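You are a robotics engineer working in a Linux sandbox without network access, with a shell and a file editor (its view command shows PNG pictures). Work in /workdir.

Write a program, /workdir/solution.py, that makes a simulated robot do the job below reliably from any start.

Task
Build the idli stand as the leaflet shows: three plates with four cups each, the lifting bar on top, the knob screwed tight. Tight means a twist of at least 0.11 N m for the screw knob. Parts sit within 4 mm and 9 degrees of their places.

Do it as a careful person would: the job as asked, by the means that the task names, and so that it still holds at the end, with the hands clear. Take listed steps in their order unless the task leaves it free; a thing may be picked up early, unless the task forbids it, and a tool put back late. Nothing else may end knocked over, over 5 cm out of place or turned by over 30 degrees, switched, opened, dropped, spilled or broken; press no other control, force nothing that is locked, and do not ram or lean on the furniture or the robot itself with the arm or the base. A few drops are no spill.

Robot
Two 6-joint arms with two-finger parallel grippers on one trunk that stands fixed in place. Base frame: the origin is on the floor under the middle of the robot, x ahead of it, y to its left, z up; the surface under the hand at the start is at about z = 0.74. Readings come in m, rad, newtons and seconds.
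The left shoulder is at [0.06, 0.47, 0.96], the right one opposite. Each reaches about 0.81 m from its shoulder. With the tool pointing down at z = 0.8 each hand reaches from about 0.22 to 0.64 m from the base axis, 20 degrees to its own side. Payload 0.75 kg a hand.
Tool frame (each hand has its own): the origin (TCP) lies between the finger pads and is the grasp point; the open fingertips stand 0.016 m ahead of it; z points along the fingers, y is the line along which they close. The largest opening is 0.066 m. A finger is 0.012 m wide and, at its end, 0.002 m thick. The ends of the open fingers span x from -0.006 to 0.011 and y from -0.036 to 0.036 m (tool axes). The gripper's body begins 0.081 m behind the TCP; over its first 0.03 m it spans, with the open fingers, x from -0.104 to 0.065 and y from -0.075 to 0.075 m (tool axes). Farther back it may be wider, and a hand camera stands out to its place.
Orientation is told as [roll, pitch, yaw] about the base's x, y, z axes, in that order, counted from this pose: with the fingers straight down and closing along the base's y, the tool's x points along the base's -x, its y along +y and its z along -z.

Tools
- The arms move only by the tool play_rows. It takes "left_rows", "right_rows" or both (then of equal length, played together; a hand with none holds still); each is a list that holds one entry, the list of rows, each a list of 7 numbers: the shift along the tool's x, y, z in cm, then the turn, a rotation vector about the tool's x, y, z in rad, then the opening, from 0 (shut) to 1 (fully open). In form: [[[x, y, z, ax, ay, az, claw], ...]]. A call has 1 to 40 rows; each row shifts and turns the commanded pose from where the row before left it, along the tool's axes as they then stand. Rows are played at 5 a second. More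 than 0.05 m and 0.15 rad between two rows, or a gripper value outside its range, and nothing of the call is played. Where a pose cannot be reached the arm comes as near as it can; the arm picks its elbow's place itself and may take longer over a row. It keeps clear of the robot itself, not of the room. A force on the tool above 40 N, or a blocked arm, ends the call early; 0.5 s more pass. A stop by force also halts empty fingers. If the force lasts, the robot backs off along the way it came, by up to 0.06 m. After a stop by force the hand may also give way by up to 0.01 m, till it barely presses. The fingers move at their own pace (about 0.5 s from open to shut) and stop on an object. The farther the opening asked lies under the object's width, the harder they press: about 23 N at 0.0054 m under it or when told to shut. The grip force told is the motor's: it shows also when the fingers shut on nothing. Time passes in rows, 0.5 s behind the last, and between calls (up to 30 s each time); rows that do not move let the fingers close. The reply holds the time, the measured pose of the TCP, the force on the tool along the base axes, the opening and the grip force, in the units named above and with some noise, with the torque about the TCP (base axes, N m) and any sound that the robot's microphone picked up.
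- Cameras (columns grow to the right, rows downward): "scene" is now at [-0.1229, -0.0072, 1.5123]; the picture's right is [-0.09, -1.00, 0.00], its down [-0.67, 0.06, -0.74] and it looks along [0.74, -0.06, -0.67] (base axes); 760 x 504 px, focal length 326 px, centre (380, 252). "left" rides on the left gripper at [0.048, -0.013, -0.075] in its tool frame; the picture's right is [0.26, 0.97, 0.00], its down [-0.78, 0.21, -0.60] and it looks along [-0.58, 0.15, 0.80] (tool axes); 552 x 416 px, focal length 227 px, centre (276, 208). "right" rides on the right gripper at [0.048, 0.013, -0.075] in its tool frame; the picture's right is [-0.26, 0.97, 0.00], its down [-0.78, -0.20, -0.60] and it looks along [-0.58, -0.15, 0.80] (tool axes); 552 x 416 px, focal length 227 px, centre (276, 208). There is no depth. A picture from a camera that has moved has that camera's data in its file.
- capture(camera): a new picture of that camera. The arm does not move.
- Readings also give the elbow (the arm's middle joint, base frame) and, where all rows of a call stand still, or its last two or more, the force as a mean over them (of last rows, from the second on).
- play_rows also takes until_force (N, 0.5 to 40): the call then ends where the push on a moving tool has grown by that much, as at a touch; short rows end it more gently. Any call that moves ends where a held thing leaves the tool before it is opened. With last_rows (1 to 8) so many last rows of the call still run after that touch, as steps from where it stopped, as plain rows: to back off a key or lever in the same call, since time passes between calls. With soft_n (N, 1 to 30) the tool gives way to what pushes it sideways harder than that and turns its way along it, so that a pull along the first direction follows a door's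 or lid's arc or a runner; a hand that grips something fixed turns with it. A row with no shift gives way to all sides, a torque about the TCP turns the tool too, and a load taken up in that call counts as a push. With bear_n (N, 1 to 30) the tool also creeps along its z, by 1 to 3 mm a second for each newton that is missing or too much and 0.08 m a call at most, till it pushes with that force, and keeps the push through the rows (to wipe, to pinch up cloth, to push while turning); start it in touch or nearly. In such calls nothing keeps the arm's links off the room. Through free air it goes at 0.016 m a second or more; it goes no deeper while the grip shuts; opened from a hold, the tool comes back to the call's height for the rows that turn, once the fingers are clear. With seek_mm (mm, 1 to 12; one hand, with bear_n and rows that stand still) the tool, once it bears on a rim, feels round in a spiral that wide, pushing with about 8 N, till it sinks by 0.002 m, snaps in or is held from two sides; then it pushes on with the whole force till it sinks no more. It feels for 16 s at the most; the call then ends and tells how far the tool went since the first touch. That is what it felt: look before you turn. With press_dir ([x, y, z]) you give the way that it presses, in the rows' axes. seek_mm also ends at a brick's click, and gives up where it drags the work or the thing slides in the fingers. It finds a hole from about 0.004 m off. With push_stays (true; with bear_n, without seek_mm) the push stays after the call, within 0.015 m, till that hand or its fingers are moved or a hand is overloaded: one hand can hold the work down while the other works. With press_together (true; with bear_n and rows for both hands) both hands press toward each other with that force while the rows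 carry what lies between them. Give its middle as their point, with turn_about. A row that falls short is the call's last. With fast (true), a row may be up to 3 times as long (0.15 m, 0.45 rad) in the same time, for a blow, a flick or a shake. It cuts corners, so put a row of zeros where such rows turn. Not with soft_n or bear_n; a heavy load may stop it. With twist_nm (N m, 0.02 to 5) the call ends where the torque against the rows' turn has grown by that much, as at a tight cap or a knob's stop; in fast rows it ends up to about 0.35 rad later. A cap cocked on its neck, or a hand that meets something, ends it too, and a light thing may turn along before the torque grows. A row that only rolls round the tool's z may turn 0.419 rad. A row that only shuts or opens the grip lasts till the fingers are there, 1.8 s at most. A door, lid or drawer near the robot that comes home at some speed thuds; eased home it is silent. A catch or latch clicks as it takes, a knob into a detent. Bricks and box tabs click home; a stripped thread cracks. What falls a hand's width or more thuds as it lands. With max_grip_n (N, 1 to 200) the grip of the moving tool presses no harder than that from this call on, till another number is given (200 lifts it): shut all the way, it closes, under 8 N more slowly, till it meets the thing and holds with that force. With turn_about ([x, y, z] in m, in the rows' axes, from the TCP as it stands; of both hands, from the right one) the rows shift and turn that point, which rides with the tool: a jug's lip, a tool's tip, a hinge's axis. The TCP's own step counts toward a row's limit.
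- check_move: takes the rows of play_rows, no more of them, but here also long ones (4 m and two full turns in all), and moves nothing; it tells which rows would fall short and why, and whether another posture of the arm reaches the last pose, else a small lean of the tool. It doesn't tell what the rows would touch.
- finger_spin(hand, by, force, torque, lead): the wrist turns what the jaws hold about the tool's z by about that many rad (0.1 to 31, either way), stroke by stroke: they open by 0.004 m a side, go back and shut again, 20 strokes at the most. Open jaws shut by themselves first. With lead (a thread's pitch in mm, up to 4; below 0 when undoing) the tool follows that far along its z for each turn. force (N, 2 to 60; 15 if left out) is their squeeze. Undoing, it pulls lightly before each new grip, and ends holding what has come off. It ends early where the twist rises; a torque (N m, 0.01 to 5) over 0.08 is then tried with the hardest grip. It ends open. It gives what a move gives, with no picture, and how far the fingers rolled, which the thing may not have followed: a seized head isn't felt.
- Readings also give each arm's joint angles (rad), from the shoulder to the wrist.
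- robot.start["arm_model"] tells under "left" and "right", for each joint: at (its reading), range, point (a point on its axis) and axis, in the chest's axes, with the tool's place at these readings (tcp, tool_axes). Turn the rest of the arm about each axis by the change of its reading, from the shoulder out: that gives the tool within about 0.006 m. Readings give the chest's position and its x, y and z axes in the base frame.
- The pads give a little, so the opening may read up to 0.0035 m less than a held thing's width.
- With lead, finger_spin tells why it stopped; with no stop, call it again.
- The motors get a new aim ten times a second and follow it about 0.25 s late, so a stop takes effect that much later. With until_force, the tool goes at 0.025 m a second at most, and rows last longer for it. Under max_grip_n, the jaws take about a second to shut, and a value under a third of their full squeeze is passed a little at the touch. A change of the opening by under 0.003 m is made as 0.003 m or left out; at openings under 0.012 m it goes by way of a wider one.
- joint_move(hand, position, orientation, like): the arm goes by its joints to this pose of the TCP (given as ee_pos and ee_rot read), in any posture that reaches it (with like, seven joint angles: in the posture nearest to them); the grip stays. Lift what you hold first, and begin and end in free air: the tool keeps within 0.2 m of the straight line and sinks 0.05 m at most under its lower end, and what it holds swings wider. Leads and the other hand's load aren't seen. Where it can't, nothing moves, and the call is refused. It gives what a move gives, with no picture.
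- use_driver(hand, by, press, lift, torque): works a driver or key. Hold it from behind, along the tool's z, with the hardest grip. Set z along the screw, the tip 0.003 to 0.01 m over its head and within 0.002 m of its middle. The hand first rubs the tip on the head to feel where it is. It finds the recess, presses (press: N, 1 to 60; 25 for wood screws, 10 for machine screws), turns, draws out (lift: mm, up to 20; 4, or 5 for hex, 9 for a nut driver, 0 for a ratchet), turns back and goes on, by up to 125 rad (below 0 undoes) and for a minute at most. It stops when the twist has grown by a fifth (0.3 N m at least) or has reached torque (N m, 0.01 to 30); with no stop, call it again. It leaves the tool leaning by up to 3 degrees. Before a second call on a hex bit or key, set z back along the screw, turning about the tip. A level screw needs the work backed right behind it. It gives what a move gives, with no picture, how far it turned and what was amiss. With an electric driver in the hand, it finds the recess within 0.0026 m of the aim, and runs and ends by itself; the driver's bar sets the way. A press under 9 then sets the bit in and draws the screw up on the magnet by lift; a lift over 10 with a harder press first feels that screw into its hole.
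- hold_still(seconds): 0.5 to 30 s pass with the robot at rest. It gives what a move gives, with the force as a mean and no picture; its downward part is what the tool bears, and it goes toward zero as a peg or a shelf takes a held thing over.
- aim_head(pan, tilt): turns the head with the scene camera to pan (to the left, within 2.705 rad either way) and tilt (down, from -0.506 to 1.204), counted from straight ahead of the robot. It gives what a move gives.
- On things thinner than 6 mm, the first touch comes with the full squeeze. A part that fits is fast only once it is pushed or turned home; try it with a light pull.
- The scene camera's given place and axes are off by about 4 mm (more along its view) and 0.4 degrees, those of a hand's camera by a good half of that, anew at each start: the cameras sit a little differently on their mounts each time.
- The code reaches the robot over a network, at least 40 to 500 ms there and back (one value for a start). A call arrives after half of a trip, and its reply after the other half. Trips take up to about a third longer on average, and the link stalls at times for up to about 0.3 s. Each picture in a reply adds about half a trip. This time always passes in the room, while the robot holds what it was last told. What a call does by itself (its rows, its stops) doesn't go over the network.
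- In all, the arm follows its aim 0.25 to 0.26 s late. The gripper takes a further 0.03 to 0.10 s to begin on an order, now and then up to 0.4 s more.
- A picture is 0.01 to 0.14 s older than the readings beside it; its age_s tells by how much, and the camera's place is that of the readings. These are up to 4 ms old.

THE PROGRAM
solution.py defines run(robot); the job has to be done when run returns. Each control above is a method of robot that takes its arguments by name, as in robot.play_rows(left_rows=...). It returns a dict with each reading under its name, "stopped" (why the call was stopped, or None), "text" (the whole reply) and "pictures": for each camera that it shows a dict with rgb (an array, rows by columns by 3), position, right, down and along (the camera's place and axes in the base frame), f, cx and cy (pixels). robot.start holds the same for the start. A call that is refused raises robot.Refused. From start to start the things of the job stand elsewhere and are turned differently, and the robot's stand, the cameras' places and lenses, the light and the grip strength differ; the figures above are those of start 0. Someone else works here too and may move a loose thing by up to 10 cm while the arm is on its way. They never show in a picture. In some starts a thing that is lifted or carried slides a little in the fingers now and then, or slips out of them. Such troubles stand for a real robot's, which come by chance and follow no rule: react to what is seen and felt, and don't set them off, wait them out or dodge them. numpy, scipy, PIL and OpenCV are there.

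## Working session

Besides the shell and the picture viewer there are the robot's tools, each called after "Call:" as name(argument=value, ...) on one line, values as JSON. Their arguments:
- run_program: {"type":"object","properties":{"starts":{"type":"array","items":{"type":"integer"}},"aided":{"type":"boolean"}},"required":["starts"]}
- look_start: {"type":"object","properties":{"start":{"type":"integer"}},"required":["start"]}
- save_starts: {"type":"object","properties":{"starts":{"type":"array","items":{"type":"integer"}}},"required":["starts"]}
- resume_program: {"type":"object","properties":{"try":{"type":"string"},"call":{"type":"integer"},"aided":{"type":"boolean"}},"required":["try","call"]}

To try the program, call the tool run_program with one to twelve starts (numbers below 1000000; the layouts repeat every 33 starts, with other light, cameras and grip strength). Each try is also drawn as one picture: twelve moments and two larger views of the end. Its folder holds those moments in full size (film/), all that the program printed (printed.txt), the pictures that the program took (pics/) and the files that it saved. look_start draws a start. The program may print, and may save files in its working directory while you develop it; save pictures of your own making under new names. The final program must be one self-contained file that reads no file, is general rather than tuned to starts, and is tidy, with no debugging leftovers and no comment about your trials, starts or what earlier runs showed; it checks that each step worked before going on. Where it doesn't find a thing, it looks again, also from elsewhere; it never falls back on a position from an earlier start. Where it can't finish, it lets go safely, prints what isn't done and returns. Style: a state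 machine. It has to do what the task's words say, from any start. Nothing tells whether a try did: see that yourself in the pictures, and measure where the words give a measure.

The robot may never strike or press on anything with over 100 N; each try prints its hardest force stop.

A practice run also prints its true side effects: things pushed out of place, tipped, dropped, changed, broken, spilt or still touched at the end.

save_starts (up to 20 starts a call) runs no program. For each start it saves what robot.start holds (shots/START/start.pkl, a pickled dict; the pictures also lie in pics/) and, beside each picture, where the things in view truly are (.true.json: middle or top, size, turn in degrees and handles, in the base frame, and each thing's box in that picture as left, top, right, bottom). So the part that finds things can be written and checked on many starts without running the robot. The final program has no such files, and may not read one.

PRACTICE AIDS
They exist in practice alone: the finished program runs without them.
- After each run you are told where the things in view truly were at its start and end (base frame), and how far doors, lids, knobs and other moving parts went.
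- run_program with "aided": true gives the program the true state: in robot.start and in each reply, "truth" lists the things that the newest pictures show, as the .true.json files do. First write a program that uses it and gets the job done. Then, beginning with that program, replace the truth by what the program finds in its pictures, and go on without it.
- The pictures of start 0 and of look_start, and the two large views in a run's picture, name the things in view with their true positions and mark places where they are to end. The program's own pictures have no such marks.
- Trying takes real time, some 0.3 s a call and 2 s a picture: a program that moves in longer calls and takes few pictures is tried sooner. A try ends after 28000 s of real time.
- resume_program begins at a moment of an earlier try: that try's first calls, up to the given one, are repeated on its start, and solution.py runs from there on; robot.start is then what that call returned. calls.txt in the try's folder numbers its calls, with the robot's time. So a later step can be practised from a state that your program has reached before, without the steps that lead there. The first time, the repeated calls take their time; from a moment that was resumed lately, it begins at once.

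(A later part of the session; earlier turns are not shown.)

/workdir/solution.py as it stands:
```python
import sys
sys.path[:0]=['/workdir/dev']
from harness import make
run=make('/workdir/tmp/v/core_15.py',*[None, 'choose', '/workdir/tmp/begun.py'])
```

```bash
cd /workdir && cat src/e_room.py; cat src/b_shapes.py
```

```text
FLAT = spread(10, 10, 0.1, 0.03, 0.03, 25)
LOOSE = spread(8, 8, 4, 10, 10, 12)
SNUG = spread(0.7, 0.7, 0.4, 1.2, 1.2, 3)
FAINT, CLEAR, PLAIN = 0.75, 1.12, 1.3       # qualities of a fit, as shares of the shape's own measure


class Room:
    """The mats and the parts, as far as they have been seen."""

    def __init__(self):
        self.estimate, self.mats, self.front, self.back = Estimate(), [], 0.2, 0.9
        shapes = [STAND] + [PLATE] * 3 + [BAR, KNOB] + [CUP] * 12
        self.parts = [Part(self.estimate, shape) for shape in shapes]
        self.stand, self.bar, self.knob = self.parts[0], self.parts[4], self.parts[5]

    def loose(self, shape):
        return [part for part in self.parts if part.shape is shape and part.known and not part.carrier]

    def missing(self, shape):
        return [part for part in self.parts if part.shape is shape and not part.known]

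    def built(self):
        """The stand and what is on it."""
        return [part for part in self.parts if part.known and part.rides_on(self.stand)]

    def solids(self, *without):
        kept = [part.solids() for part in self.parts if part.known and part not in without]
        return np.concatenate([np.zeros((0, 8)), *kept])

    def find_mats(self, view):
        """Finds the green and the blue mat; each is kept as its least and greatest x and y."""
        xs, ys = np.arange(0.15, 0.9, 0.002), np.arange(-0.65, 0.65, 0.002)
        grid = np.stack(np.meshgrid(xs, ys, [MAT], indexing='ij'), -1)[:, :, 0]
        plan = sample(view.image, view.project(grid))
        red, green, blue = np.moveaxis(plan / np.median(plan[plan.min(2) > 130], axis=0), 2, 0)
        self.mats = []
        for mask in ((green > 1.2 * red) & (green > 1.12 * blue), (blue > 1.5 * red) & (blue > 1.15 * green)):
            mask = cv2.morphologyEx(np.uint8(mask & (green > 0.15)), cv2.MORPH_OPEN, np.ones((2, 2)))
            count, labels = cv2.connectedComponents(cv2.dilate(mask, np.ones((15, 15))))
            sizes = np.bincount(labels[mask > 0], minlength=count)
            if sizes.max() > 2000:
                i, j = np.nonzero((labels == sizes.argmax()) & (mask > 0))
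                self.mats.append(np.percentile(np.c_[xs[i], ys[j]], [0.1, 99.9], axis=0))
        if len(self.mats) == 2:
            self.front, self.back = min(low[0] for low, _ in self.mats), max(high[0] for _, high in self.mats)
        return len(self.mats) == 2

    def inside_mat(self, point):
        """How far a point lies inside a mat's edge, below zero outside."""
        return max(min(*(point[:2] - low), *(high - point[:2])) for low, high in self.mats)

    def gap_middle(self):
        return (self.mats[0][0, 1] + self.mats[1][1, 1]) / 2

    def surface(self, point):
        return np.r_[point[:2], MAT if self.inside_mat(point) > 0 else TABLE]

    def deck(self):
        """The middle of the top plate's upper face, or of that of the stand's foot."""
        return max((part.pose().p for part in self.built() if part.shape in (STAND, PLATE)), key=lambda p: p[2]) + 0.003 * UP

    def over_stand(self, point, radius=0.085):
        return self.stand.known and np.linalg.norm((point - self.stand.pose().p)[:2]) < radius

    def rests(self, shape, pose):
        """Tells whether a part at this pose would lie on the table, a mat or the stand."""
        if shape is not STAND and self.over_stand(pose.p):
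            return shape.lowest(pose) > self.deck()[2] - 0.022
        inside = self.inside_mat(pose.p)
        low, high = MAT if inside > shape.radius else TABLE, MAT if inside > -shape.radius else TABLE
        return low - 0.006 < shape.lowest(pose) < high + 0.006

    def is_vacant(self, shape, pose, solids):
        """Tells whether a part could be at this pose without being in the leaflet or in another part."""
        points = pose.outer([0.15 * shape.height * UP, 0.5 * shape.height * UP])
        in_leaflet = pose.p[0] > self.back + 0.04 and abs(pose.p[1] - self.gap_middle()) < 0.16
        return not in_leaflet and (not len(solids) or clearance(points, solids).min() > 0.007)

    def accept(self, part, fit, view):
        """Takes in a good fit.  A single part that isn't where it was thought to be starts anew where it is seen."""
        if part.known and part.take_in(fit, view, 35):
            return self.note(part, fit, view)
        if part.joined:
            if fit.quality < PLAIN * part.shape.sure or np.linalg.norm(part.middle() - view.pose.p) > 0.22:
                return False
            self.stand.loosen(spread(3, 3, 0, 0, 0, 4))
            return part.take_in(fit, view, 25) and self.note(part, fit, view)
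        seen = view.camera.pose() @ view.pose.inverse() @ fit.pose
        if part is self.stand:
            seen = Pose([*seen.p[:2], TABLE], rz(seen.yaw))
        elif part.known and not part.carrier and self.rests(part.shape, part.pose()) and not self.rests(part.shape, seen):
            return False
        elif part is self.bar and seen.tilt > 60 * DEG and seen.axis @ part.pose().axis < 0:
            seen = seen @ Pose(BAR.height * UP, rx(np.pi))
        part.reset(part.nearest_twin(seen) if part.known else seen, FLAT if part is self.stand else LOOSE, part.carrier)
        part.known, part.proven = True, part.known and part.proven
        part.take_in(fit, view, 35)
        return self.note(part, fit, view)

    def note(self, part, fit, view):
        """Counts a sighting toward the part's proof, unless it is that of another part."""
        view.pose = view.camera.pose()
        if not part.carrier and self.has_double(part.shape, part.pose(), part):
            part.known = False
            return False
        if not part.proven and view.camera.carrier and fit.share > 0.45 and np.linalg.norm(part.pose().p - view.pose.p) < 0.3:
            part.credit += (fit.quality / part.shape.sure - 0.65) / (PLAIN - 0.65)
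            if part.proven and not part.carrier:
                self.ground(part)
        if part.proven:
            part.last_place = part.middle()
        return True

    def has_double(self, shape, pose, but=None):
        """Tells whether another part of this shape is at about this pose."""
        middle = pose.outer(shape.height / 2 * UP)
        return any(np.linalg.norm(part.middle() - middle) < 0.028
                   for part in self.parts if part.known and part.shape is shape and part is not but)

    def ground(self, part):
        """Uses that a part which is seen to stand flat on a mat or the table does so exactly."""
        pose = part.pose()
        miss = Pose(self.surface(pose.p), rz(pose.yaw)) - pose
        if abs(self.inside_mat(pose.p)) > 0.025 and abs(miss[2]) < 0.004 and pose.tilt < 4 * DEG:
            sigmas = np.array([0.3 * MM, 0.3 * DEG, 0.3 * DEG])
            self.estimate.correct(part.slopes(pose.p)[2:5] / sigmas[:, None], miss[2:5] / sigmas, 16)

    def check(self, view, part, expected):
        """Looks for a known part where it should be.  Tells True if it is seen, False if it is clearly not there.

        For a part that is being handled or examined, a faint outline in the right place will do.
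        """
        shape, solids = part.shape, self.solids(part)
        share = view.visible(shape, part.pose(), solids)[4]
        if share < 0.25:
            return None
        fit = view.locate(shape, part.pose(), 2 * part.doubt(view.camera) + spread(1, 1, 1, 1, 1, 1), solids)
        if fit.quality > shape.sure and fit.share > 0.2 and self.accept(part, fit, view):
            return True
        in_place = expected and fit.share > 0.2 and np.linalg.norm(fit.pose.p - part.pose().p) < 0.005
        if in_place and fit.quality > FAINT * shape.sure and part.take_in(fit, view, 20):
            return self.note(part, fit, view)
        return False if fit.quality < 0.55 * shape.sure * min(share / 0.6, 1) else None

    def find_stand(self, view):
        """Looks for the stand, with all that is on it, round about its last place; tells whether it was found."""
        stack, last, solids = Stack(self.built()), self.stand.pose(), self.solids(*self.built())
        poses = [Pose(last.p + [x, y, 0], rz(last.yaw + turned * DEG))
                 for x, y in product((0, -0.08, 0.08), repeat=2) for turned in range(-40, 41, 10)]
        fits = [view.refine(stack, pose, FLAT, solids) for pose in [last, *view.scan(stack, poses, 0.04, 8)]]
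        best = max(fits, key=lambda fit: fit.evidence)
        shift, turned = np.linalg.norm(best.pose.p - last.p), abs(wrap(best.pose.yaw - last.yaw))
        if best.quality < 0.35 or best.share < (0.08 if shift < 0.006 else 0.4):
            return False
        if shift > 0.006 or self.stand.joined and turned > 6 * DEG:
            self.stand.reset(Pose([*best.pose.p[:2], TABLE], rz(best.pose.yaw)), FLAT / 9)
        return True

    def unexplained(self, view):
        seen = [view.visible(part.shape, part.pose(), self.solids(part)) for part in self.parts if part.known and part.proven]
        return view.unexplained([edges[1:3] for edges in seen])

    def admit(self, shape, fit, view):
        """Takes a fit as the first sighting of the missing part that was last nearest to it."""
        part = min(self.missing(shape), key=lambda part: np.linalg.norm(part.pose().p - fit.pose.p))
        part.carrier = None
        self.accept(part, fit, view)

    def discover(self, view, shape, low, high, tilts, least=CLEAR):
        """Looks for the parts of a shape whose places are not known, between two corners of the table."""
        if not self.missing(shape):
            return
        centres = [np.array([x, y, TABLE]) for x in np.arange(max(low[0], self.front - 0.06) + 0.04, high[0] + 0.04, 0.08)
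                   for y in np.arange(low[1] + 0.04, high[1] + 0.04, 0.08)]
        places = [centre if shape is STAND else self.surface(centre) for centre in centres
                  if not view.camera.carrier or np.linalg.norm(centre - view.pose.p) < 0.31 + shape.radius]
        rest, count = self.unexplained(view), 2 * len(self.missing(shape)) + 4
        fits = [fit for tilt in tilts for fit in self.candidates(rest, shape, places, tilt, count)]
        for fit in sorted(fits, key=lambda fit: 0.25 * (fit.pose.tilt > 0.6) - fit.evidence):
            good = fit.quality > least * shape.sure and fit.share > 0.45 and self.rests(shape, fit.pose)
            if good and self.missing(shape) and rest.has_tone(shape, fit.pose) and self.is_vacant(shape, fit.pose, self.solids()):
                self.admit(shape, fit, view)

    def discover_on_stand(self, view, shape, seats):
        """Looks for a missing part that has fallen into one of the seats (poses), or lies astray on the stand."""
        solids, deck, rest = self.solids(), self.deck(), self.unexplained(view)
        poses = [shape.resting(deck + rise * UP, R) for rise in (-0.01, 0, 0.012) for tilt in (25, *shape.tilts) for R in shape.attitudes(tilt)]
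        fits = [(rest.locate(shape, seat, SNUG, solids), 1.3) for seat in seats]
        fits += [(rest.locate(shape, seat + 0.008 * UP, LOOSE, solids), 1) for seat in seats]
        fits += [(rest.refine(shape, pose, LOOSE / 4, solids), 1) for pose in rest.scan(shape, poses, 0.07, 20)]
        for fit, _ in sorted(fits, key=lambda item: -item[0].evidence * item[1]):
            good = fit.quality > 0.9 * shape.sure and fit.share > 0.4 and self.rests(shape, fit.pose)
            if good and not self.has_double(shape, fit.pose) and rest.has_tone(shape, fit.pose):
                return self.admit(shape, fit, view)

    def candidates(self, view, shape, places, tilt, count):
        """Fits of a shape that lies at a tilt (degrees) near one of the places."""
        solids, middles = self.solids(), np.zeros((0, 3))
        for pose in view.scan(shape, [shape.resting(place, R) for place in places for R in shape.attitudes(tilt)], 0.04, 30 * count):
            pose = pose if shape is STAND else self.settled(shape, pose, view)
            middle = pose.outer(shape.height / 2 * UP)
            twins = np.sum(np.linalg.norm(middles - middle, axis=1) < 0.02)
            if len(middles) < count and twins < 3 and view.has_tone(shape, pose) and self.is_vacant(shape, pose, solids):
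                middles = np.r_[middles, [middle]]
                if shape is STAND:
                    yield view.refine(shape, pose, FLAT, solids)
                elif view.camera.carrier and abs(self.inside_mat(pose.p)) < shape.radius and not twins:
                    yield view.locate(shape, pose, spread(4, 4, 3, 12, 12, 6), solids)
                else:
                    yield view.refine(shape, pose, LOOSE / 4, solids)

    def settled(self, shape, pose, view):
        """The pose moved along the line of sight till the part lies on the surface that is under it."""
        ray = pose.p - view.pose.p
        return pose + ray / ray[2] * (self.surface(pose.p)[2] - shape.lowest(pose))

# ---------------------------------------------------------------- the parts' shapes

def cylinders(pose, solids):
    """Rows of middle, axis, radius and half height for solids given as x, y, radius, bottom, top."""
    middles = pose.outer(np.c_[solids[:, :2], solids[:, 3:].mean(1)])
    return np.c_[middles, np.tile(pose.axis, (len(solids), 1)), solids[:, 2], (solids[:, 4] - solids[:, 3]) / 2]


def split(points, solids):
    """Each point's height along each cylinder and its offset across it."""
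    offsets = points[:, None] - solids[:, :3]
    heights = (offsets * solids[:, 3:6]).sum(2)
    return heights, offsets - heights[..., None] * solids[:, 3:6]


def hidden(points, eye, solids, skin):
    """Tells which points are hidden from the eye by cylinders made smaller by skin."""
    (h0, r0), (h1, r1) = split(points, solids), split(eye[None], solids)
    half, rise, run = solids[:, 7] - skin, h1 - h0 + 1e-12, r1 - r0
    a, b = (-half - h0) / rise, (half - h0) / rise
    enter, leave = np.maximum(np.minimum(a, b), 0), np.minimum(np.maximum(a, b), 1)
    nearest = np.clip(-(r0 * run).sum(2) / ((run * run).sum(2) + 1e-12), enter, leave)
    inside = np.linalg.norm(r0 + nearest[..., None] * run, axis=2) < solids[:, 6] - skin
    return (inside & (enter < leave)).any(1)


def clearance(points, solids):
    """Each point's distance from the nearest cylinder, below zero inside."""
    heights, across = split(points, solids)
    a, b = np.linalg.norm(across, axis=2) - solids[:, 6], np.abs(heights) - solids[:, 7]
    return (np.hypot(np.maximum(a, 0), np.maximum(b, 0)) + np.minimum(np.maximum(a, b), 0)).min(1)


def ring(radius, z, count, weight=1., x=0., y=0.):
    """Rows of point, tangent and weight along a level circle (mm)."""
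    a = (np.arange(count) + 0.5) * 2 * np.pi / count
    return np.c_[x + radius * np.cos(a), y + radius * np.sin(a), z + 0 * a, -np.sin(a), np.cos(a), 0 * a, weight + 0 * a]


def line(start, end, count, weight=1.):
    span = np.subtract(end, start)
    points = start + (np.arange(count)[:, None] + 0.5) / count * span
    return np.c_[points, np.tile([*unit(span), weight], (count, 1))]


def square(half, z, count, weight=1.):
    corners = [rz(k * np.pi / 2) @ [half, half, z] for k in range(5)]
    return np.concatenate([line(a, b, count, weight) for a, b in zip(corners, corners[1:])])


@dataclass(eq=False)
class Shape:
    """A kind of part, in mm, with the origin under its middle."""

    name: str
    period: float       # the turn after which it looks the same, 0 if it is round
    mass: float
    edges: list         # fixed curves
    solids: list        # x, y, radius, bottom, top of cylinders that hide edges and have to be kept clear of
    slop: tuple         # how far a fit may be off for want of a better model: mm, tilt and turn in degrees
    sure: float         # the quality from which on a fit counts
    cones: list = ()    # bottom radius, bottom, top radius, top, points, weight
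    boxes: list = ()    # middle, half sizes, spacing of points, weight of inner edges
    sunk: list = ()     # curves inside, seen through the open top
    tilts: tuple = (0,)
    dark: bool = False

    def __post_init__(self):
        self.edges, self.solids = np.concatenate(self.edges), MM * np.array(self.solids, float)
        self.height = self.solids[:, 4].max()
        self.radius = (np.hypot(*self.solids[:, :2].T) + self.solids[:, 2]).max()

    def lowest(self, pose):
        solids = cylinders(pose, self.solids)
        return (solids[:, 2] - solids[:, 7] * abs(pose.axis[2]) - solids[:, 6] * np.sin(pose.tilt)).min()

    def resting(self, place, R):
        """The pose with these axes in which the part lies on a surface, its middle over place."""
        pose = Pose(place - self.height / 2 * R[:, 2], R)
        return pose + (place[2] - self.lowest(pose)) * UP

    def attitudes(self, tilt):
        """Axes for all the ways in which the part may be turned at a tilt (degrees) about its x axis."""
        span, step = 6.28 if tilt % 180 else self.period or 0.1, 7.5 if self is BAR or tilt == 0 else 22.5
        return [rz(angle) @ rx(tilt * DEG) for angle in np.arange(0, span, step * DEG)]

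    def flanks(self, eye):
        for r0, z0, r1, z1, count, weight in self.cones:
            level = r0 + (r1 - r0) * (eye[2] - z0) / (z1 - z0)
            if abs(level) < np.hypot(eye[0], eye[1]):
                for side in (1, -1):
                    out = toward(bearing(eye) + side * np.arccos(level / np.hypot(eye[0], eye[1])))
                    yield line(r0 * out + z0 * UP, r1 * out + z1 * UP, count, weight)

    def box_edges(self, eye):
        for middle, half, spacing, inner in self.boxes:
            for along in range(3):
                a, b, span = (along + 1) % 3, (along + 2) % 3, np.eye(3)[along] * (half[along] - 1)
                for i, j in ((1, 1), (1, -1), (-1, 1), (-1, -1)):
                    faces = int(i * (eye[a] - middle[a]) > half[a]) + int(j * (eye[b] - middle[b]) > half[b])
                    count = int(2 * half[along] / spacing)
                    if faces and count:
                        centre = middle + i * half[a] * np.eye(3)[a] + j * half[b] * np.eye(3)[b]
                        yield line(centre - span, centre + span, count, 1. if faces == 1 else inner)

    def sunk_edges(self, eye):
        top = self.height / MM
        for rows in self.sunk if eye[2] > top else ():
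            exits = rows[:, :2] + (eye[:2] - rows[:, :2]) * (top - rows[:, 2:3]) / (eye[2] - rows[:, 2:3])
            yield rows[np.linalg.norm(exits, axis=1) < 0.9 * self.radius / MM]

    def outline(self, pose, eye):
        """Points, tangents and weights of the edges that the part at this pose shows to the eye."""
        local, solids = pose.inner(eye), cylinders(Pose(), self.solids)
        rows = np.concatenate([self.edges, *self.flanks(local / MM), *self.box_edges(local / MM)])
        if self.dark:
            rays = unit(MM * rows[:, :3] - local)
            behind, aside = MM * rows[:, :3] + 0.03 * rays, 2.2 * MM * unit(np.cross(rays, rows[:, 3:6]))
            rows[hidden(behind + aside, local, solids, 0) & hidden(behind - aside, local, solids, 0), 6] *= 0.15
        rows = np.concatenate([rows[~hidden(MM * rows[:, :3], local, solids, 0.4 * MM)], *self.sunk_edges(local / MM)])
        return pose.outer(MM * rows[:, :3]), rows[:, 3:6] @ pose.R.T, rows[:, 6]


class Stack:
    """Parts that are put together, as one shape with the first one's origin."""

    def __init__(self, parts):
        self.members = [(part.shape, parts[0].pose().inverse() @ part.pose()) for part in parts]
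        self.height, self.dark = parts[0].shape.height, False

    def outline(self, pose, eye):
        solids, shown = [cylinders(pose @ local, shape.solids) for shape, local in self.members], []
        for k, (shape, local) in enumerate(self.members):
            edges = shape.outline(pose @ local, eye)
            covered = hidden(edges[0], eye, np.concatenate([np.zeros((0, 8)), *solids[:k], *solids[k + 1:]]), -0.5 * MM)
            shown.append([column[~covered] for column in edges])
        return [np.concatenate(column) for column in zip(*shown)]


HOLES = [48 * toward(np.pi / 4 + k * np.pi / 2) for k in range(4)]

STAND = Shape('stand', np.pi / 2, 0, slop=(0.25, 0.2, 8), sure=0.45,
              edges=[ring(69.7, 4.6, 72), ring(11.7, 25, 16, 0.6), ring(14, 6.6, 16, 0.6), square(4.9, 183, 2, 0.7)],
              solids=[(0, 0, 69.7, 0, 4.6), (0, 0, 12, 4, 25), (0, 0, 5.2, 24, 183), (0, 0, 3, 182, 202)],
              cones=[(14, 7, 11.7, 25, 4, 0.7), (2.9, 188, 2.9, 201, 4, 1), (4.9, 183, 2.9, 188, 2, 0.7)],
              boxes=[((0, 0, 104), (4.9, 4.9, 79), 6, 0.6)])
PLATE = Shape('plate', np.pi / 2, 0.05, slop=(0.25, 0.3, 0.2), sure=0.5,
              edges=[ring(76, 3, 72), square(5.3, 50, 2), ring(11, 50, 14, 0.5)] + [ring(20.5, 3, 24, 1, x, y) for x, y, _ in HOLES],
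              solids=[(0, 0, 76, 0, 3), (0, 0, 11, 2, 50)],
              cones=[(11, 5, 11, 48, 8, 1)])
CUP = Shape('cup', 0, 0.02, slop=(0.3, 1, 1), sure=0.5, tilts=(0, 64, 180),
            edges=[ring(24.15, 32, 48), ring(24.5, 18, 36, 0.4), ring(16.8, 1.6, 24, 0.5)], sunk=[ring(21.5, 22, 40, 0.7)],
            solids=[(0, 0, 24.5, 18, 32), (0, 0, 18.3, 8, 19), (0, 0, 16.7, 0, 9)],
            cones=[(24.5, 18, 24.5, 32, 5, 1), (16.8, 1.6, 20.1, 18, 5, 0.8)])
BAR = Shape('bar', np.pi, 0.02, slop=(0.4, 2, 0.5), sure=0.4, tilts=(0, 90), dark=True,
            edges=[ring(11.7, 13, 20), ring(11.7, 0, 20), square(5.3, 13, 3, 1.5), square(5.3, 0, 3, 1.5)],
            solids=[(0, 0, 11.7, 0, 13)] + [(x, 0, 7.5, 2, 11.5) for x in (-41, -32, -23, -14, 14, 23, 32, 41)],
            boxes=[((x, 0, 6.8), (18, 8.1, 5), 3, 0.3) for x in (-29.4, 29.4)])
KNOB = Shape('knob', 0, 0.01, slop=(0.4, 2, 1), sure=0.39, tilts=(0, 52, 180, 90), dark=True,
             edges=[ring(14, 26, 32), ring(16, 22, 32), ring(16, 11, 32), ring(8.3, 0, 16, 0.7)],
             solids=[(0, 0, 16, 11, 22), (0, 0, 14, 21, 26), (0, 0, 8.3, 0, 12)],
             cones=[(16, 11, 16, 22, 4, 1), (16, 22, 14, 26, 2, 1), (8.3, 0, 8.3, 11, 3, 1)])
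```

```bash
cd /workdir && cat dev/moves.py; cat dev/show.py | head -50; grep -n "" runs/026_start76/log.txt | sed -n '1,400p' | awk 'length<200' | tail -150 | cut -c1-150 | head -120
```

```text
"""python dev/moves.py RUN [n0 n1]: true jumps of things between calls"""
import sys;sys.path[:0]=['/workdir/dev'];import harness as H,numpy as np
n0,n1=(int(sys.argv[2]),int(sys.argv[3])) if len(sys.argv)>2 else (0,10**9);last={}
for n,name,k,r in H.stream(H.rundir(sys.argv[1])+'/tape.pkl'):
    if n>n1: break
    if isinstance(r,str) or not r.get('truth'): continue
    if n==0: print(r['truth'][0])
    for t in r['truth']:
        c=np.array(t['centre']);L=last.setdefault(t['name'],[])
        if not any(np.abs(c-o).max()<.0025 and (abs(y-t.get('yaw',0))<3 or 'cup' in t['name']) for o,y in L):
            L.append((c,t.get('yaw',0)))
            if n>=n0 and n>0: print(n,name,t['name'],c,t.get('yaw',0),'tilt',t.get('tilt'),'L',r.get('left_ee_pos'),'R',r.get('right_ee_pos'))
"""python dev/show.py RUN scale n1 n2 ... : overlays of looks -> tmp/a.png (green seen, red not seen)"""
import sys;sys.path[:0]=['/workdir/dev'];from lib import *;load();from core import *;import harness as H
run,sc=sys.argv[1],float(sys.argv[2]);T=H.tape(run);L={d['n']:d for d in H.stream(H.rundir(run)+'/looks.pkl')};ims=[]
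class FC:
    def __init__(s,d): s.d=d
    def pose(s): return Pose(*s.d['cam'])
    def blinds(s): return [Pose(*s.d['tool']).outer(p) for p in fingers(s.d['gap'])]
for a in sys.argv[3:]:
    n=int(a.rstrip('r'));d=L[n];pic=H.loaded(T[n][2])['pictures'][d['side']];v=View(pic,FC(d));P=[(globals()[x[0].upper()],Pose(x[3],x[4]),x[2]) for x in d['parts'] if x[1]]
    S=[cylinders(p,s.solids) for s,p,_ in P]
    items=[] if a.endswith('r') else [(v.visible(s,p,np.concatenate([np.zeros((0,8))]+S[:i]+S[i+1:]))[1],(0,255,0) if ok else (0,0,255)) for i,(s,p,ok) in enumerate(P)]
    ims.append(overlay(v,items,sc,None,pic['rgb'],str(n)))
tile(ims,'/workdir/tmp/a.png')
251: 212    565    look r C15:78 c17?:38/1.7 C14:63/1.4
252: 213    569       move r 0.008 miss [ 1.2 -1.1  0.8] [ 0.1 -0.6 -0.1] F [-9.6 -4.3  1.8]
253: 215    573       move r 0.012 miss [ 1.  -3.1 -0.1] [-0.7 -0.1 -0.1] F [-1.3 -0.8 -2.9]
254: 215    573 fetch -> carry cpu 0.7 gap 48.2 F [-1.3 -0.8 -2.9]
255: 216    573    look r C15:71/2.2
256: 219    598       move r 0.022 miss [ 0.8 -1.7 -0.4] [-0.4 -0.1 -0.2] F [ 1.9  6.1 -2.2]
257: 220    598    look r P2:64 C15:71 C8:76 C10:57
258: 220    598 carry -> lower cpu 3.2 gap 47.7 F [ 1.9  6.1 -2.2]
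259: 221    600       move r 0.008 miss [ 0.8 -1.6 -2.2] [-0.7 -0.4 -0. ] F [0.7 0.3 0.9]
260: 222    602       move r 0.004 miss [-0.5 -1.1 -1.2] [-0.3 -0.1  0.2] F [ 0.   1.7 -3.3]
261: 223    604       move r 0.007 miss [-0.5 -0.7  1.2] [0.2 0.1 0. ] F [-0.9  0.2  3.8]
262: 223    604 lower -> let_go cpu 0.0 
263: 225    608       move r 0.008 miss [1.4 1.8 2.6] [ 0.4 -0.5 -0.2] F [-1.  -1.5 -3.6]
264: 225    608 let_go -> verify cpu 0.0 
265: 226    608    look r P2:71 S0:51/2.3 C15:64/2.0 C8:73/1.5 c16?:49/1.5 C12:71
266: 226    608 verify -> choose cpu 0.7 miss 0.0 0.0mm 0.0deg
267: 226    608 choose -> fetch cpu 0.1 P3 at [0.639 0.391 0.749] tilt 0 left lean 55 worth 3.7 seat 10
268: 227    614       move r 0.035 miss [-0.7  0.4 -1.1] [ 0.6 -0.   0. ] F [3.4 1.3 2. ]
269: 228    619       move l 0.035 miss [0.6 0.2 1.5] [ 0.6 -0.2 -0.4] F [-5.6  3.6  1.4]
270: 229    619    look l P3:78
271: 230    623       move l 0.008 miss [-0.3  0.3  1.1] [ 0.7 -0.3 -0.6] F [-6.7  2.3  1.8]
272: 232    626       move l 0.012 miss [2.1 1.8 2.2] [ 0.8 -0.4 -0.3] F [ 2.9 -1.8 -3.7]
273: 232    626 fetch -> carry cpu 0.4 gap 20.7 F [ 2.9 -1.8 -3.7]
274: 233    626    look l P3:73
275: 235    637       move l 0.022 miss [ 0.6 -0.5  0.2] [ 0.3 -0.4 -0. ] F [ 0.5 -2.8  0.9]
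276: 236    637    look l P3:62
277: 237    637 carry -> thread cpu 3.7 gap 20.7 F [ 0.5 -2.8  0.9]
278: 238    642       move l 0.005 miss [-0.2 -0.1 -1.1] [ 0.4 -0.1 -0.2] F [-0.1 -1.   0.2]
279: 239    643       move l 0.004 miss [-0.  -0.5 -0. ] [ 0.  -0.1 -0.2] F [ 2.7 -9.8 -0.6]
280: 240    645       move l 0.004 miss [0.5 0.4 1.2] [ 0.3 -0.4 -0.1] F [ 0.4 -2.4  0.9]
281: 240    645 thread -> pass_shoulder cpu 0.0 gap 20.7 F [ 0.4 -2.4  0.9]
282: 241    647       move l 0.004 miss [ 0.5 -0.4  2.2] [-0.1 -0.1  0. ] F [ 0.8 -3.3  0.1]
283: 241    647 pass_shoulder -> lower cpu 0.0 
284: 242    650       move l 0.007 miss [-1.1 -0.8  2.2] [-0.  -0.5 -0.2] F [-1.6 -2.2  3. ]
285: 242    650 lower -> let_go cpu 0.0 
286: 244    654       move l 0.008 miss [ 1.9 -0.3  3. ] [-0.  -0.1  0. ] F [ 2.8 -8.3 -0.3]
287: 244    654 let_go -> verify cpu 0.0 
288: 245    654    look l P3:75/1.5 K5:51/2.2
289: 245    654 verify -> choose cpu 0.3 miss 0.0 0.0mm 0.0deg
290: 245    654 choose -> fetch cpu 0.1 C7 at [ 0.345 -0.444  0.74 ] tilt 0 right lean 40 worth 3.5 seat 11
291: 246    660       move l 0.035 miss [-1.1  0.1  1.2] [ 0.1 -0.1  0.2] F [ 3.2 -1.5  2.1]
292: 247    666       move r 0.035 miss [ 0.4 -0.1 -0.7] [ 0.4  0.1 -0.4] F [0.6 0.7 2.1]
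293: 248    666    look r c7?:-2 C11:71 C14:71/1.3
294: 248    666 fetch RAISED Trouble('the cup is not where it was')
295: 250    672       move r 0.008 miss [ 1.3  0.7 -0.8] [0.2 0.  0.3] F [-1.3 -0.7 -3.4]
296: 250    672 recover -> choose cpu 0.0 
297: 250    672 choose -> examine cpu 0.0 
298: 251    676       move r 0.035 miss [ 0.9 -0.  -0.6] [0.3 0.1 0.1] F [ 4.8 -0.9 -1.1]
299: 252    676    look r C7:81/2.7 C11:72/1.9 C14:66
300: 252    676 examine -> choose cpu 0.5 
301: 252    676 choose -> fetch cpu 0.1 C11 at [ 0.435 -0.453  0.74 ] tilt 0 right lean 40 worth 3.6 seat 11
302: 253    680       move r 0.035 miss [1.9 0.9 1. ] [ 0.6 -0.3  0.1] F [-4.2 -1.6  1.8]
303: 254    680    look r C11:81 C14:80/1.9 C7:55
304: 255    684       move r 0.008 miss [2.  1.5 0.4] [-0.  -0.1  0.1] F [1.5 0.4 1.7]
305: 256    686       move r 0.004 miss [ 1.2  0.9 -0.3] [ 0.  -0.3  0.2] F [ 2.8  1.8 -2.7]
306: 258    690       move r 0.012 miss [ 2.2 -0.1  0.4] [ 0.2 -0.4  0.2] F [-2.   0.  -5.2]
307: 258    690 fetch -> carry cpu 0.6 gap 47.7 F [-2.   0.  -5.2]
308: 259    690    look r C11:73 C14:76/1.4 C7:67
309: 260    699       move r 0.022 miss [-1.7 -1.9 -1.6] [-0.3 -0.   0. ] F [2.2 2.3 2. ]
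310: 261    699    look r P3:81 C11:69
311: 261    699 carry -> lower cpu 1.2 gap 47.7 F [2.2 2.3 2. ]
312: 262    701       move r 0.008 miss [-1.6 -1.8 -1.1] [-0.4  0.1 -0.2] F [0.7 1.4 1.7]
313: 263    702       move r 0.004 miss [ 0.8 -0.1  0.4] [-0.1 -0.   0. ] F [-4.5 -5.3  0.1]
314: 264    704       move r 0.007 miss [0.2 1.6 1.1] [-0.1 -0.3  0.2] F [0.5 2.6 5. ]
315: 264    704 lower -> let_go cpu 0.0 
316: 266    708       move r 0.008 miss [ 0.5 -2.3  0.5] [-0.2 -0.1 -0.3] F [ 0.2 -1.1 -2.7]
317: 266    708 let_go -> verify cpu 0.0 
318: 267    708    look r P3:83 C11:72/1.8
319: 267    708 verify -> choose cpu 0.4 miss 0.0 0.0mm 0.0deg
320: 267    708 choose -> fetch cpu 0.2 C14 at [ 0.521 -0.443  0.74 ] tilt 0 right lean 40 worth 3.7 seat 12
321: 268    714       move r 0.035 miss [1.  0.9 0.2] [ 0.5 -0.3 -0.1] F [2.4 1.1 0.2]
322: 269    714    look r C14:81
323: 270    718       move r 0.008 miss [ 0.9  1.4 -0.3] [ 0.5 -0.2  0.2] F [1.7 1.  1.9]
324: 272    722 fetch RAISED Trouble('the right arm was stopped on its way')
325: 274    726       move r 0.008 miss [ 2.5  3.6 12.4] [-0.1 -1.4  0.4] F [-1.9 -1.5 -2.4]
326: 274    726 recover -> choose cpu 0.0 
327: 274    726 choose -> search cpu 0.0 
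328: 276    732       move r 0.035 miss [-0.6  3.7  0.4] [0.3 0.3 0.1] F [ 5.7 -0.4 -1. ]
329: 277    732    look r c17?:43
330: 277    732 search -> choose cpu 2.0 
331: 277    732 choose -> fetch cpu 0.2 C14 at [ 0.533 -0.437  0.74 ] tilt 0 right lean 32 worth 3.6 seat 12
332: 278    739       move r 0.035 miss [-0.6  1.1  0.8] [-0.   0.2  0.1] F [1.6 0.6 2.3]
333: 279    739    look r C14:74 C17:58/1.7
334: 280    743       move r 0.008 miss [0.9 1.7 1.3] [0.1 0.1 0.3] F [-3.8 -0.8  2.5]
335: 281    744       move r 0.004 miss [0.9 1.  0. ] [-0.1 -0.1  0.2] F [1.6 0.6 1.4]
336: 283    748       move r 0.012 miss [ 0.5 -2.   0.5] [-0.5  0.3 -0.3] F [ 0.4 -0.4 -3.9]
337: 283    748 fetch -> carry cpu 0.4 gap 47.7 F [ 0.4 -0.4 -3.9]
338: 284    748    look r C14:72 c17?:48/1.7
339: 286    759       move r 0.022 miss [-1.2  1.2 -1.2] [-0.  -0.3  0.1] F [0.5 1.8 1.6]
340: 287    759    look r P3:82 C14:80
341: 287    759 carry -> lower cpu 1.1 gap 47.7 F [0.5 1.8 1.6]
342: 288    762       move r 0.008 miss [-0.8 -0.8  0. ] [ 0.  -0.2  0. ] F [0.8 1.1 1.2]
343: 289    764       move r 0.007 miss [ 1.3 -1.2  1.3] [-0.3 -0.2 -0. ] F [-0.6 -0.2  2.7]
344: 289    764 lower -> let_go cpu 0.0 
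345: 291    768       move r 0.008 miss [-2.6  0.8  0.5] [-0.1  0.1  0.2] F [ 0.   0.2 -2.2]
346: 291    768 let_go -> verify cpu 0.0 
347: 292    768    look r P3:85 C14:70/1.3 C8:71/1.4 C15:57 C11:62/1.6
348: 292    768 verify -> choose cpu 0.5 miss 0.0 0.0mm 0.0deg
349: 292    768 choose -> fetch cpu 0.1 C17 at [ 0.727 -0.381  0.74 ] tilt 0 right lean 40 worth 3.9 seat 14
350: 294    778       move r 0.035 miss [1.  0.9 0.9] [0.5 0.2 0.2] F [0.5 0.1 0.4]
351: 295    778    look r C17:67/1.5
352: 296    782       move r 0.008 miss [-2.2  1.1 -2.4] [0.5 0.6 0.4] F [-9.8  0.5  1.8]
353: 297    783       move r 0.004 miss [-2.1  1.  -1.5] [-0.   0.7  0.3] F [-2.1  0.3 -2.5]
354: 298    784       move r 0.004 miss [-0.2  1.5  0.7] [0.3 0.3 0.1] F [-1.5  0.9 -2.7]
355: 300    789       move r 0.012 miss [ 0.4 -0.6 -0.5] [ 0.2  0.2 -0.5] F [ 0.6 -0.3 -3.6]
356: 300    789 fetch -> carry cpu 0.4 gap 47.7 F [ 0.6 -0.3 -3.6]
357: 301    789    look r C17:74/3.3
358: 302    796       move r 0.022 miss [0.9 1.2 4.2] [ 0.6 -0.7 -0.2] F [5.1 2.8 0.1]
359: 303    796    look r P3:83 C17:68
360: 303    796 carry -> lower cpu 0.8 gap 47.7 F [5.1 2.8 0.1]
361: 304    799       move r 0.008 miss [1.4 1.  1.3] [ 0.3 -0.4 -0.1] F [1.4 0.4 0.8]
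362: 305    800       move r 0.004 miss [-0.9 -0.4 -0.8] [-0.2  0.3 -0.2] F [-1.9 -0.7  0.4]
363: 306    802       move r 0.007 miss [ 0.7 -0.   1.7] [ 0.2 -0.  -0.2] F [ 0.  -0.4  4. ]
364: 306    802 lower -> let_go cpu 0.0 
365: 308    806       move r 0.008 miss [0.2 0.8 2.3] [ 0.4 -0.2 -0. ] F [ 2.3  1.1 -2.3]
366: 308    806 let_go -> verify cpu 0.0 
367: 309    806    look r P3:68 C17:67/2.7 C12:70 C11:70
368: 309    806 verify -> choose cpu 0.4 miss 0.0 -0.0mm 0.0deg
369: 309    806 choose -> fetch cpu 0.2 C7 at [ 0.338 -0.538  0.74 ] tilt 0 right lean 40 worth 3.4 seat 13
370: 311    817       move r 0.035 miss [1.  0.4 0.3] [ 0.4 -0.   0.7] F [0.4 0.3 1.7]
```

```bash
cd /workdir && cat dev/harness.py; cat runs/026_start76/printed.txt | tail -30
```

```text
"""dev harness: logs, tape (without rgb), job snapshots. solution.py stub: from harness import make; run=make(core_module, resume_state)"""
import pickle,time,sys,os,io,glob,traceback,importlib.util,numpy as np,cv2
np.set_printoptions(precision=3,suppress=True,linewidth=200)
def module(path):
    sp=importlib.util.spec_from_file_location('core',path);m=importlib.util.module_from_spec(sp);sys.modules['core']=m;sp.loader.exec_module(m);return m
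def strip(r):
    if isinstance(r,str): return r
    r=dict(r);r['pictures']={c:{k:v for k,v in p.items() if k!='rgb'} for c,p in r.get('pictures',{}).items()};return r
LIMIT=dict(calls=950,secs=4200,troubles=16)
class Rec:
    def __init__(s,robot,n=0): s.n0=n;s.t0=time.time();s._r=robot;s.Refused=robot.Refused;s.start=robot.start;s.n=n;s.clock=0;s.truth=robot.start.get('truth');s.f=open('tape.pkl','wb');pickle.dump((n,'start',{},strip(robot.start)),s.f);s.last=robot.start
    def __getattr__(s,name):
        def call(**k):
            s.n+=1
            if s.n-s.n0>LIMIT['calls'] or time.time()-s.t0>LIMIT['secs']: raise End('watchdog')
            try: r=getattr(s._r,name)(**k)
            except s.Refused as e: pickle.dump((s.n,name,k,str(e)),s.f);s.f.flush();raise
            pickle.dump((s.n,name,k,strip(r)),s.f);s.f.flush();s.truth=r.get('truth') or s.truth;s.clock=r.get('clock',s.clock)
            if name!='capture': s.last=r
            return r
        return call
def stream(path):
    with open(path,'rb') as f:
        while True:
            try: yield pickle.load(f)
            except EOFError: return
def rundir(run): return sorted(glob.glob(f'/workdir/runs/{run}*'),key=len)[0] if not run.startswith('/') else run
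def tape(run):
    """{n:(name,args,reply)}; reply pictures get 'file'"""
    d=rundir(run);T={};files=sorted((f for f in glob.glob(d+'/pics/*.png')),key=lambda f:int(os.path.basename(f).split('_')[0]))
    T={n:(name,k,r) for n,name,k,r in stream(d+'/tape.pkl')};caps=[n for n in T if T[n][0]=='capture'];first=min(T)
    for c,p in T[first][2]['pictures'].items(): p['file']=d+f'/pics/000_{c}.png'
    files=[f for f in files if not os.path.basename(f).startswith('000_')]
    for n,f in zip(caps[::-1],files[::-1]): T[n][2]['pictures'][T[n][1]['camera']]['file']=f
    return T
def loaded(r):
    r=dict(r);r['pictures']={c:dict(p,rgb=cv2.imread(p['file'])[:,:,::-1].copy()) for c,p in r['pictures'].items() if 'file' in p and os.path.exists(p['file'])};return r
class End(BaseException): pass
class Play:
    class Refused(Exception): pass
    def __init__(s,run,n=None,stop=10**9): s.T=tape(run);s.n=min(s.T) if n is None else n;s.start=loaded(s.T[min(s.T)][2]);s.truth=s.start.get('truth');s.clock=0;s.stop=stop;s.last=s.start
    def __getattr__(s,name):
        def call(**k):
            s.n+=1
            if s.n not in s.T or s.T[s.n][0]!=name or s.n>s.stop: raise End(f'{s.n} wanted {name}')
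            r=s.T[s.n][2]
            if isinstance(r,str): raise s.Refused(r)
            s.truth=r.get('truth') or s.truth;s.clock=r.get('clock',s.clock)
            if name!='capture': s.last=r
            return loaded(r)
        return call
def dump(C,job,path):
    class P(pickle.Pickler):
        def persistent_id(s,o):
            if isinstance(o,C.Shape): return o.name
            if o is job.robot: return 'robot'
            if isinstance(o,C.View) or type(o).__name__=='generator': return 'none'
    with open(path,'wb') as f: P(f).dump(job)
def restore(C,robot,path):
    class U(pickle.Unpickler):
        def persistent_load(s,i): return robot if i=='robot' else None if i=='none' else getattr(C,i.upper())
    return U(open(path,'rb')).load()
STATES='begin survey examine search choose fetch slide carry thread lower set_down verify tighten inspect recover finish find_stand square_up stroke pull_tight lay_down let_go pass_shoulder'.split()
def instrument(C,robot,out,save=True):
    def log(*a): print(f'{robot.n:4d} {robot.clock:6.0f}',*a,file=out,flush=True)
    C.log=log;looks=open('looks.pkl','wb') if save else None
    def pid(job,p): return p.shape.name[0].upper()+str(job.room.parts.index(p))
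    def wrap(name):
        old=getattr(C.Job,name)
        def f(s):
            if save and name in('choose','tighten','carry'): dump(C,s,f'state_{robot.n}.pkl')
            t=time.process_time()
            try: r=old(s)
            except Exception as e: log(name,'RAISED',repr(e));raise
            a=s.arm;extra=''
            if name=='choose' and getattr(r,'__name__','')=='fetch':
                p=s.plan;extra=f'{pid(s,p.part)} at {p.part.pose().p} tilt {p.part.pose().tilt/C.DEG:.0f} {p.arm.side} lean {np.degrees(np.arccos(-p.hold.R[2,2])):.0f} worth {p.worth:.1f} seat {s.seats.index(p.seat) if p.seat else None}'
            if name=='verify': d,h,an=s.plan.seat.miss(s.plan.part);extra=f'miss {d*1e3:.1f} {h*1e3:.1f}mm {an/C.DEG:.1f}deg'
            if name in('stroke','pull_tight','inspect'): extra=f'knob z {s.room.knob.local.p[2]*1e3:.1f} stand {s.stand.pose().p} {s.stand.pose().yaw/C.DEG:.1f} tight {s.tight}'
            if name in('fetch','carry','thread','slide'): extra=f'gap {a.gap*1e3:.1f} F {a.force}'
            if name=='slide': extra+=f' stand {s.stand.pose().p} {s.stand.pose().yaw/C.DEG:.1f}'
            log(name,'->',getattr(r,'__name__',None),f'cpu {time.process_time()-t:.1f}',extra);return r
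        f.__name__=name;setattr(C.Job,name,f)
    for n in STATES:
        if hasattr(C.Job,n): wrap(n)
    oldloc=C.View.locate;Q={}
    def locate(v,shape,pose,*a,**k): r=oldloc(v,shape,pose,*a,**k);Q['fit']=(r,pose);return r
    C.View.locate=locate;oldcheck=C.Room.check
    def check(room,view,part,*a,**k):
        Q.pop('fit',None);r=oldcheck(room,view,part,*a,**k)
        if 'fit' in Q: f,p0=Q['fit'];Q.setdefault('all',[]).append((part,r,f.quality,f.share,np.linalg.norm(f.pose.p-p0.p)))
        return r
    C.Room.check=check;oldlook=C.Job.look
    def look(s,*a,**k):
        Q['all']=[];r=oldlook(s,*a,**k)
        log('   look',s.arm.side[0],' '.join(f"{pid(s,p) if ok else pid(s,p).lower()+'?'}:{q*100:.0f}"+(f'/{d*1e3:.1f}' if d>.0012 else '') for p,ok,q,sh,d in Q['all']))
        if save: pickle.dump(dict(n=robot.n,side=s.arm.side,cam=(s.view.pose.p,s.view.pose.R),tool=(s.arm.pose().p,s.arm.pose().R),gap=s.arm.gap,parts=[(p.shape.name,p.known,p in r,p.pose().p,p.pose().R) for p in s.room.parts],truth=robot.truth),looks);looks.flush()
        return r
    C.Job.look=look;oldplay=C.Arm.play
    def play(a,legs,step,free,*x,**k):
        r=oldplay(a,legs,step,free,*x,**k);m=a.pose()-a.wrist.pose(legs[-1][-1]);log('      move',a.side[0],step,'miss',np.round(m[:3]*1e3,1),np.round(m[3:]/C.DEG,1),'F',a.force);return r
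    C.Arm.play=play;oldroll=C.Arm.roll
    def roll(a,angle,step,**k):
        r=oldroll(a,angle,step,**k)
        if a.opening==0: log('      roll',f'{angle:.2f} q5 {a.wrist.q[5]:.3f} T',a.torque,'F',a.force,'gap',a.gap,r and 'STOP')
        return r
    C.Arm.roll=roll
def make(path,resume=None,state='choose',patch=None):
    def run(robot):
        C=module(path);n=int(resume.split('_')[-1][:-4]) if resume else 0
        r=Rec(robot,n);instrument(C,r,open('log.txt','w'))
        if patch: exec(open(patch).read(),dict(C=C,robot=r,np=np))
        job=restore(C,r,resume) if resume else C.Job(r)
        if resume: C.Job.begin=getattr(C.Job,state)
        C.MOST_TROUBLES=job.troubles+LIMIT['troubles']
        try: job.run()
        except End as e: print('END',e)
        dump(C,job,'state_end.pkl');print('seated',sum(bool(s.part) for s in job.seats),'tight',job.tight,'troubles',job.troubles,'real',round(time.time()-r.t0),'cpu',round(time.process_time()))
    return run
def replay(run,n=None,state='choose',stop=10**9,path=None,out=sys.stdout,before=None):
    import lib
    if not path: lib.load()
    C=module(path or '/workdir/tmp/core.py');r=Play(run,n,stop);instrument(C,r,out,False)
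    job=restore(C,r,rundir(run)+f'/state_{n}.pkl') if n else C.Job(r)
    if n: C.Job.begin=getattr(C.Job,state)
    if before: before(C,job)
    try: job.run()
    except End as e: print('end',e)
    return C,job
fetch: the cup has shifted
fetch: the cup is not where it was
fetch: the right arm was stopped on its way
fetch: the knob is not where it was
fetch: the knob is not where it was
carry: the left arm finds no free way
carry: the left arm finds no free way
fetch: the knob is not where it was
thread: the left arm cannot reach
carry: the left arm finds no free way
fetch: the knob is not where it was
thread: the left arm cannot reach
verify: the knob does not sit right
verify: the knob does not sit right
Not done: step 9 (knob), screwing the knob tight
seated 16 tight False troubles 14 real 1724 cpu 281
```

```bash
cd /workdir && grep -n "K5\|k5\|B4\|b4" runs/026_start76/log.txt | cut -c1-170 | head -70
```

```text
3:   7     20    look l P2:89 P1:82/1.7 K5:81/8.5
5:   9     29    look l P1:87/4.1 K5:41/2.7
9:  13     46    look l P2:87 P1:96 K5:52
11:  15     52    look l P2:84 P1:80 S0:59/2.2 K5:69
57:  54    169    look r S0:66/3.4 C6:78 C13:81/1.2 c10?:47 k5?:37/1.6
60:  57    179    look l S0:70/4.3 C6:68/1.2 C13:68/1.7 C9:59 k5?:35/2.0
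66:  61    190    look l P1:88 k5?:15/1.3
105:  93    270    look r P1:85 C13:86/2.5 b4?:11/3.6
133: 117    334    look r S0:67 P1:93 C9:66 C13:81/1.6 b4?:4
165: 141    398    look l P2:89/2.7 P3:75 b4?:25/3.4 K5:50/3.0
170: 146    407    look l P2:79 b4?:29 k5?:32/2.8
198: 170    465    look r P2:78/1.2 C10:78 k5?:33/4.5
205: 175    474    look r P2:86 C10:85/1.9 C13:74 k5?:9/2.5
239: 204    546    look r P2:89 C12:72 C10:80/2.2 k5?:34/5.3
247: 210    556    look r P2:79 s0?:42/2.4 C12:82/1.9 C10:80 C9:57 C8:71/1.9 k5?:20/4.8
288: 245    654    look l P3:75/1.5 K5:51/2.2
387: 324    842 choose -> fetch cpu 5.1 B4 at [0.309 0.167 0.745] tilt 18 left lean 24 worth -1.3 seat None
390: 327    859    look l B4:45/1.4 K5:55/2.4
395: 332    868    look l B4:39 K5:55
397: 334    872    look l B4:40
402: 338    881    look l B4:62/10.5
404: 338    881 choose -> fetch cpu 0.5 B4 at [0.417 0.258 0.749] tilt 11 left lean 6 worth 2.2 seat None
406: 340    890    look l B4:65 k5?:36/4.3 c8?:49/1.6 c6?:42/1.6 C10:65 C13:51/1.2
411: 345    899    look l B4:57 k5?:36 C13:50/1.3
413: 347    902    look l B4:56 k5?:-3 C10:58 c13?:44
418: 351    910    look l B4:76/2.0 K5:69/5.8 c8?:42 c6?:49/3.5 c10?:50 C13:52 c15?:38
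420: 351    910 choose -> fetch cpu 0.1 B4 at [0.417 0.255 0.749] tilt 0 left lean 35 worth 3.5 seat 15
422: 353    920    look l B4:67
427: 358    929    look l B4:85/1.7
429: 361    940    look l B4:75/2.0 C14:74/2.5 C17:74/1.8 C11:55
441: 369    954    look l B4:64/1.5 C7:73/3.0 C14:68/3.0 C17:72/1.2 C11:65
443: 369    954 choose -> fetch cpu 3.8 K5 at [0.419 0.173 0.765] tilt 96 left lean 80 worth 2.5 seat None
445: 371    964    look l k5?:23/3.6 C13:57
451: 375    971    look l C6:61 K5:55/3.3
453: 375    971 choose -> fetch cpu 5.2 K5 at [0.419 0.174 0.766] tilt 102 left lean 95 worth 2.4 seat None
455: 377    983    look l k5?:35/5.9
461: 381    994    look l C6:58 K5:66/4.2
463: 381    994 choose -> fetch cpu 4.9 K5 at [0.419 0.173 0.767] tilt 106 left lean 110 worth 1.0 seat None
465: 383   1002    look l K5:62/4.4 C10:63/1.3 C13:55/1.7
469: 387   1010    look l K5:62/5.3
472: 388   1010    look l K5:66/1.3
475: 389   1010    look l K5:63
477: 391   1014    look l K5:65 C10:66 c13?:40
482: 395   1021    look l K5:65/5.4 c14?:48 C8:61/2.0 C6:54/3.1 C10:58 c13?:39
484: 395   1021 choose -> fetch cpu 6.0 K5 at [0.382 0.216 0.772] tilt 122 left lean 95 worth 1.3 seat None
486: 397   1036    look l k5?:21/2.1
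492: 401   1048    look l P3:65 B4:73/1.2 c14?:45 c8?:35/1.9 C7:69 C15:66 c6?:26 c11?:38 c16?:44/1.5 k5?:4/14.4 C10:50 C17:61
494: 401   1048 choose -> fetch cpu 0.1 K5 at [0.373 0.199 0.766] tilt 97 left lean 50 worth 3.1 seat 16
496: 403   1054    look l K5:33/2.6
500: 407   1063    look l K5:51/7.9
502: 409   1072    look l B4:55/1.8 K5:56/3.5 C14:72 C7:58/1.6 C11:76 C17:74
511: 415   1081    look l B4:55 K5:60/4.3 C14:68 C7:58 C11:70 C17:63
514: 416   1081    look l B4:54 K5:59 C14:68 C7:61 C11:70 C17:67
516: 418   1089    look l K5:50
521: 422   1097    look l K5:69/8.1
523: 422   1097 choose -> fetch cpu 0.2 K5 at [0.41  0.203 0.749] tilt 0 left lean 30 worth 3.7 seat 16
525: 424   1104    look l p3?:74/1.4 B4:64/2.8 k5?:34/4.0 c14?:44 c8?:46 c6?:39/3.4 c7?:29/5.1 c15?:35/1.9 c16?:30
531: 428   1114    look l K5:62/1.3
533: 428   1114 choose -> fetch cpu 0.2 K5 at [0.41  0.203 0.749] tilt 0 left lean 30 worth 3.7 seat 16
535: 430   1120    look l K5:46/3.7
539: 434   1128    look l K5:33
541: 436   1136    look l B4:47/1.5 k5?:34/4.0 C7:76/1.5 C14:65 C17:73/1.4 C11:68
542: 437   1136    look l B4:50/1.8 K5:46/15.7 C7:79 C14:63/1.3 C17:76 C11:69
547: 439   1140    look l B4:54/1.4 K5:45 C7:80/1.6 C14:67/1.8 C17:74 C11:68
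549: 441   1146    look l B4:90 K5:36 C17:68 C11:58 c7?:48 C14:75
559: 449   1158    look l P3:86/1.3 B4:91 C7:53/1.8 C17:67/1.9 C14:50 C11:77 k5?:13/2.2
561: 451   1164    look l B4:67/2.4 c14?:40/2.5 C17:69/1.3 C11:67 k5?:7/7.0
568: 456   1176    look r P3:87 B4:64/1.4 C7:74/1.6 C17:75 c14?:45 C11:53
572: 458   1183    look r P3:78 B4:59 C17:81/1.3 C7:77 C11:72 c14?:23
577: 461   1194    look l P3:77 B4:71/1.6 c14?:45 C7:58/1.3 C11:60 C17:61
```

```bash
cd /workdir && python dev/show.py 026_start76 1 327 332 338 340 345 347 351 371 375 && sed -n '387,445p' runs/026_start76/log.txt | cut -c1-140 | grep -v " move "
```

```text
 324    842 choose -> fetch cpu 5.1 B4 at [0.309 0.167 0.745] tilt 18 left lean 24 worth -1.3 seat None
 327    859    look l B4:45/1.4 K5:55/2.4
 331    868 fetch -> carry cpu 0.6 gap 24.4 F [-0.6  1.  -3. ]
 332    868    look l B4:39 K5:55
 334    872    look l B4:40
 334    872 carry -> set_down cpu 1.0 gap 24.4 F [-3.4  2.   1.3]
 335    875 set_down -> let_go cpu 0.0 
 338    881    look l B4:62/10.5
 338    881 let_go -> choose cpu 0.4 
 338    881 choose -> fetch cpu 0.5 B4 at [0.417 0.258 0.749] tilt 11 left lean 6 worth 2.2 seat None
 340    890    look l B4:65 k5?:36/4.3 c8?:49/1.6 c6?:42/1.6 C10:65 C13:51/1.2
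 344    899 fetch -> carry cpu 0.6 gap 22.4 F [-0.1 -0.1 -3.2]
 345    899    look l B4:57 k5?:36 C13:50/1.3
 347    902    look l B4:56 k5?:-3 C10:58 c13?:44
 347    902 carry -> set_down cpu 2.4 gap 22.4 F [ 4.6 -2.2 -1.6]
 348    906 set_down -> let_go cpu 0.0 
 351    910    look l B4:76/2.0 K5:69/5.8 c8?:42 c6?:49/3.5 c10?:50 C13:52 c15?:38
 351    910 let_go -> choose cpu 0.7 
 351    910 choose -> fetch cpu 0.1 B4 at [0.417 0.255 0.749] tilt 0 left lean 35 worth 3.5 seat 15
 353    920    look l B4:67
 357    929 fetch -> carry cpu 0.4 gap 22.2 F [-0.8  0.7 -3.4]
 358    929    look l B4:85/1.7
 361    940    look l B4:75/2.0 C14:74/2.5 C17:74/1.8 C11:55
 361    940 carry -> thread cpu 1.2 gap 22.2 F [ 0.5 -1.1  2.1]
 364    946 thread -> pass_shoulder cpu 0.0 gap 22.2 F [ 0.4 -0.8  0.7]
 365    948 pass_shoulder -> lower cpu 0.0 
 366    949 lower -> let_go cpu 0.0 
 368    954 let_go -> verify cpu 0.0 
 369    954    look l B4:64/1.5 C7:73/3.0 C14:68/3.0 C17:72/1.2 C11:65
 369    954 verify -> choose cpu 0.5 miss 0.0 -0.0mm 0.0deg
 369    954 choose -> fetch cpu 3.8 K5 at [0.419 0.173 0.765] tilt 96 left lean 80 worth 2.5 seat None
 371    964    look l k5?:23/3.6 C13:57
```

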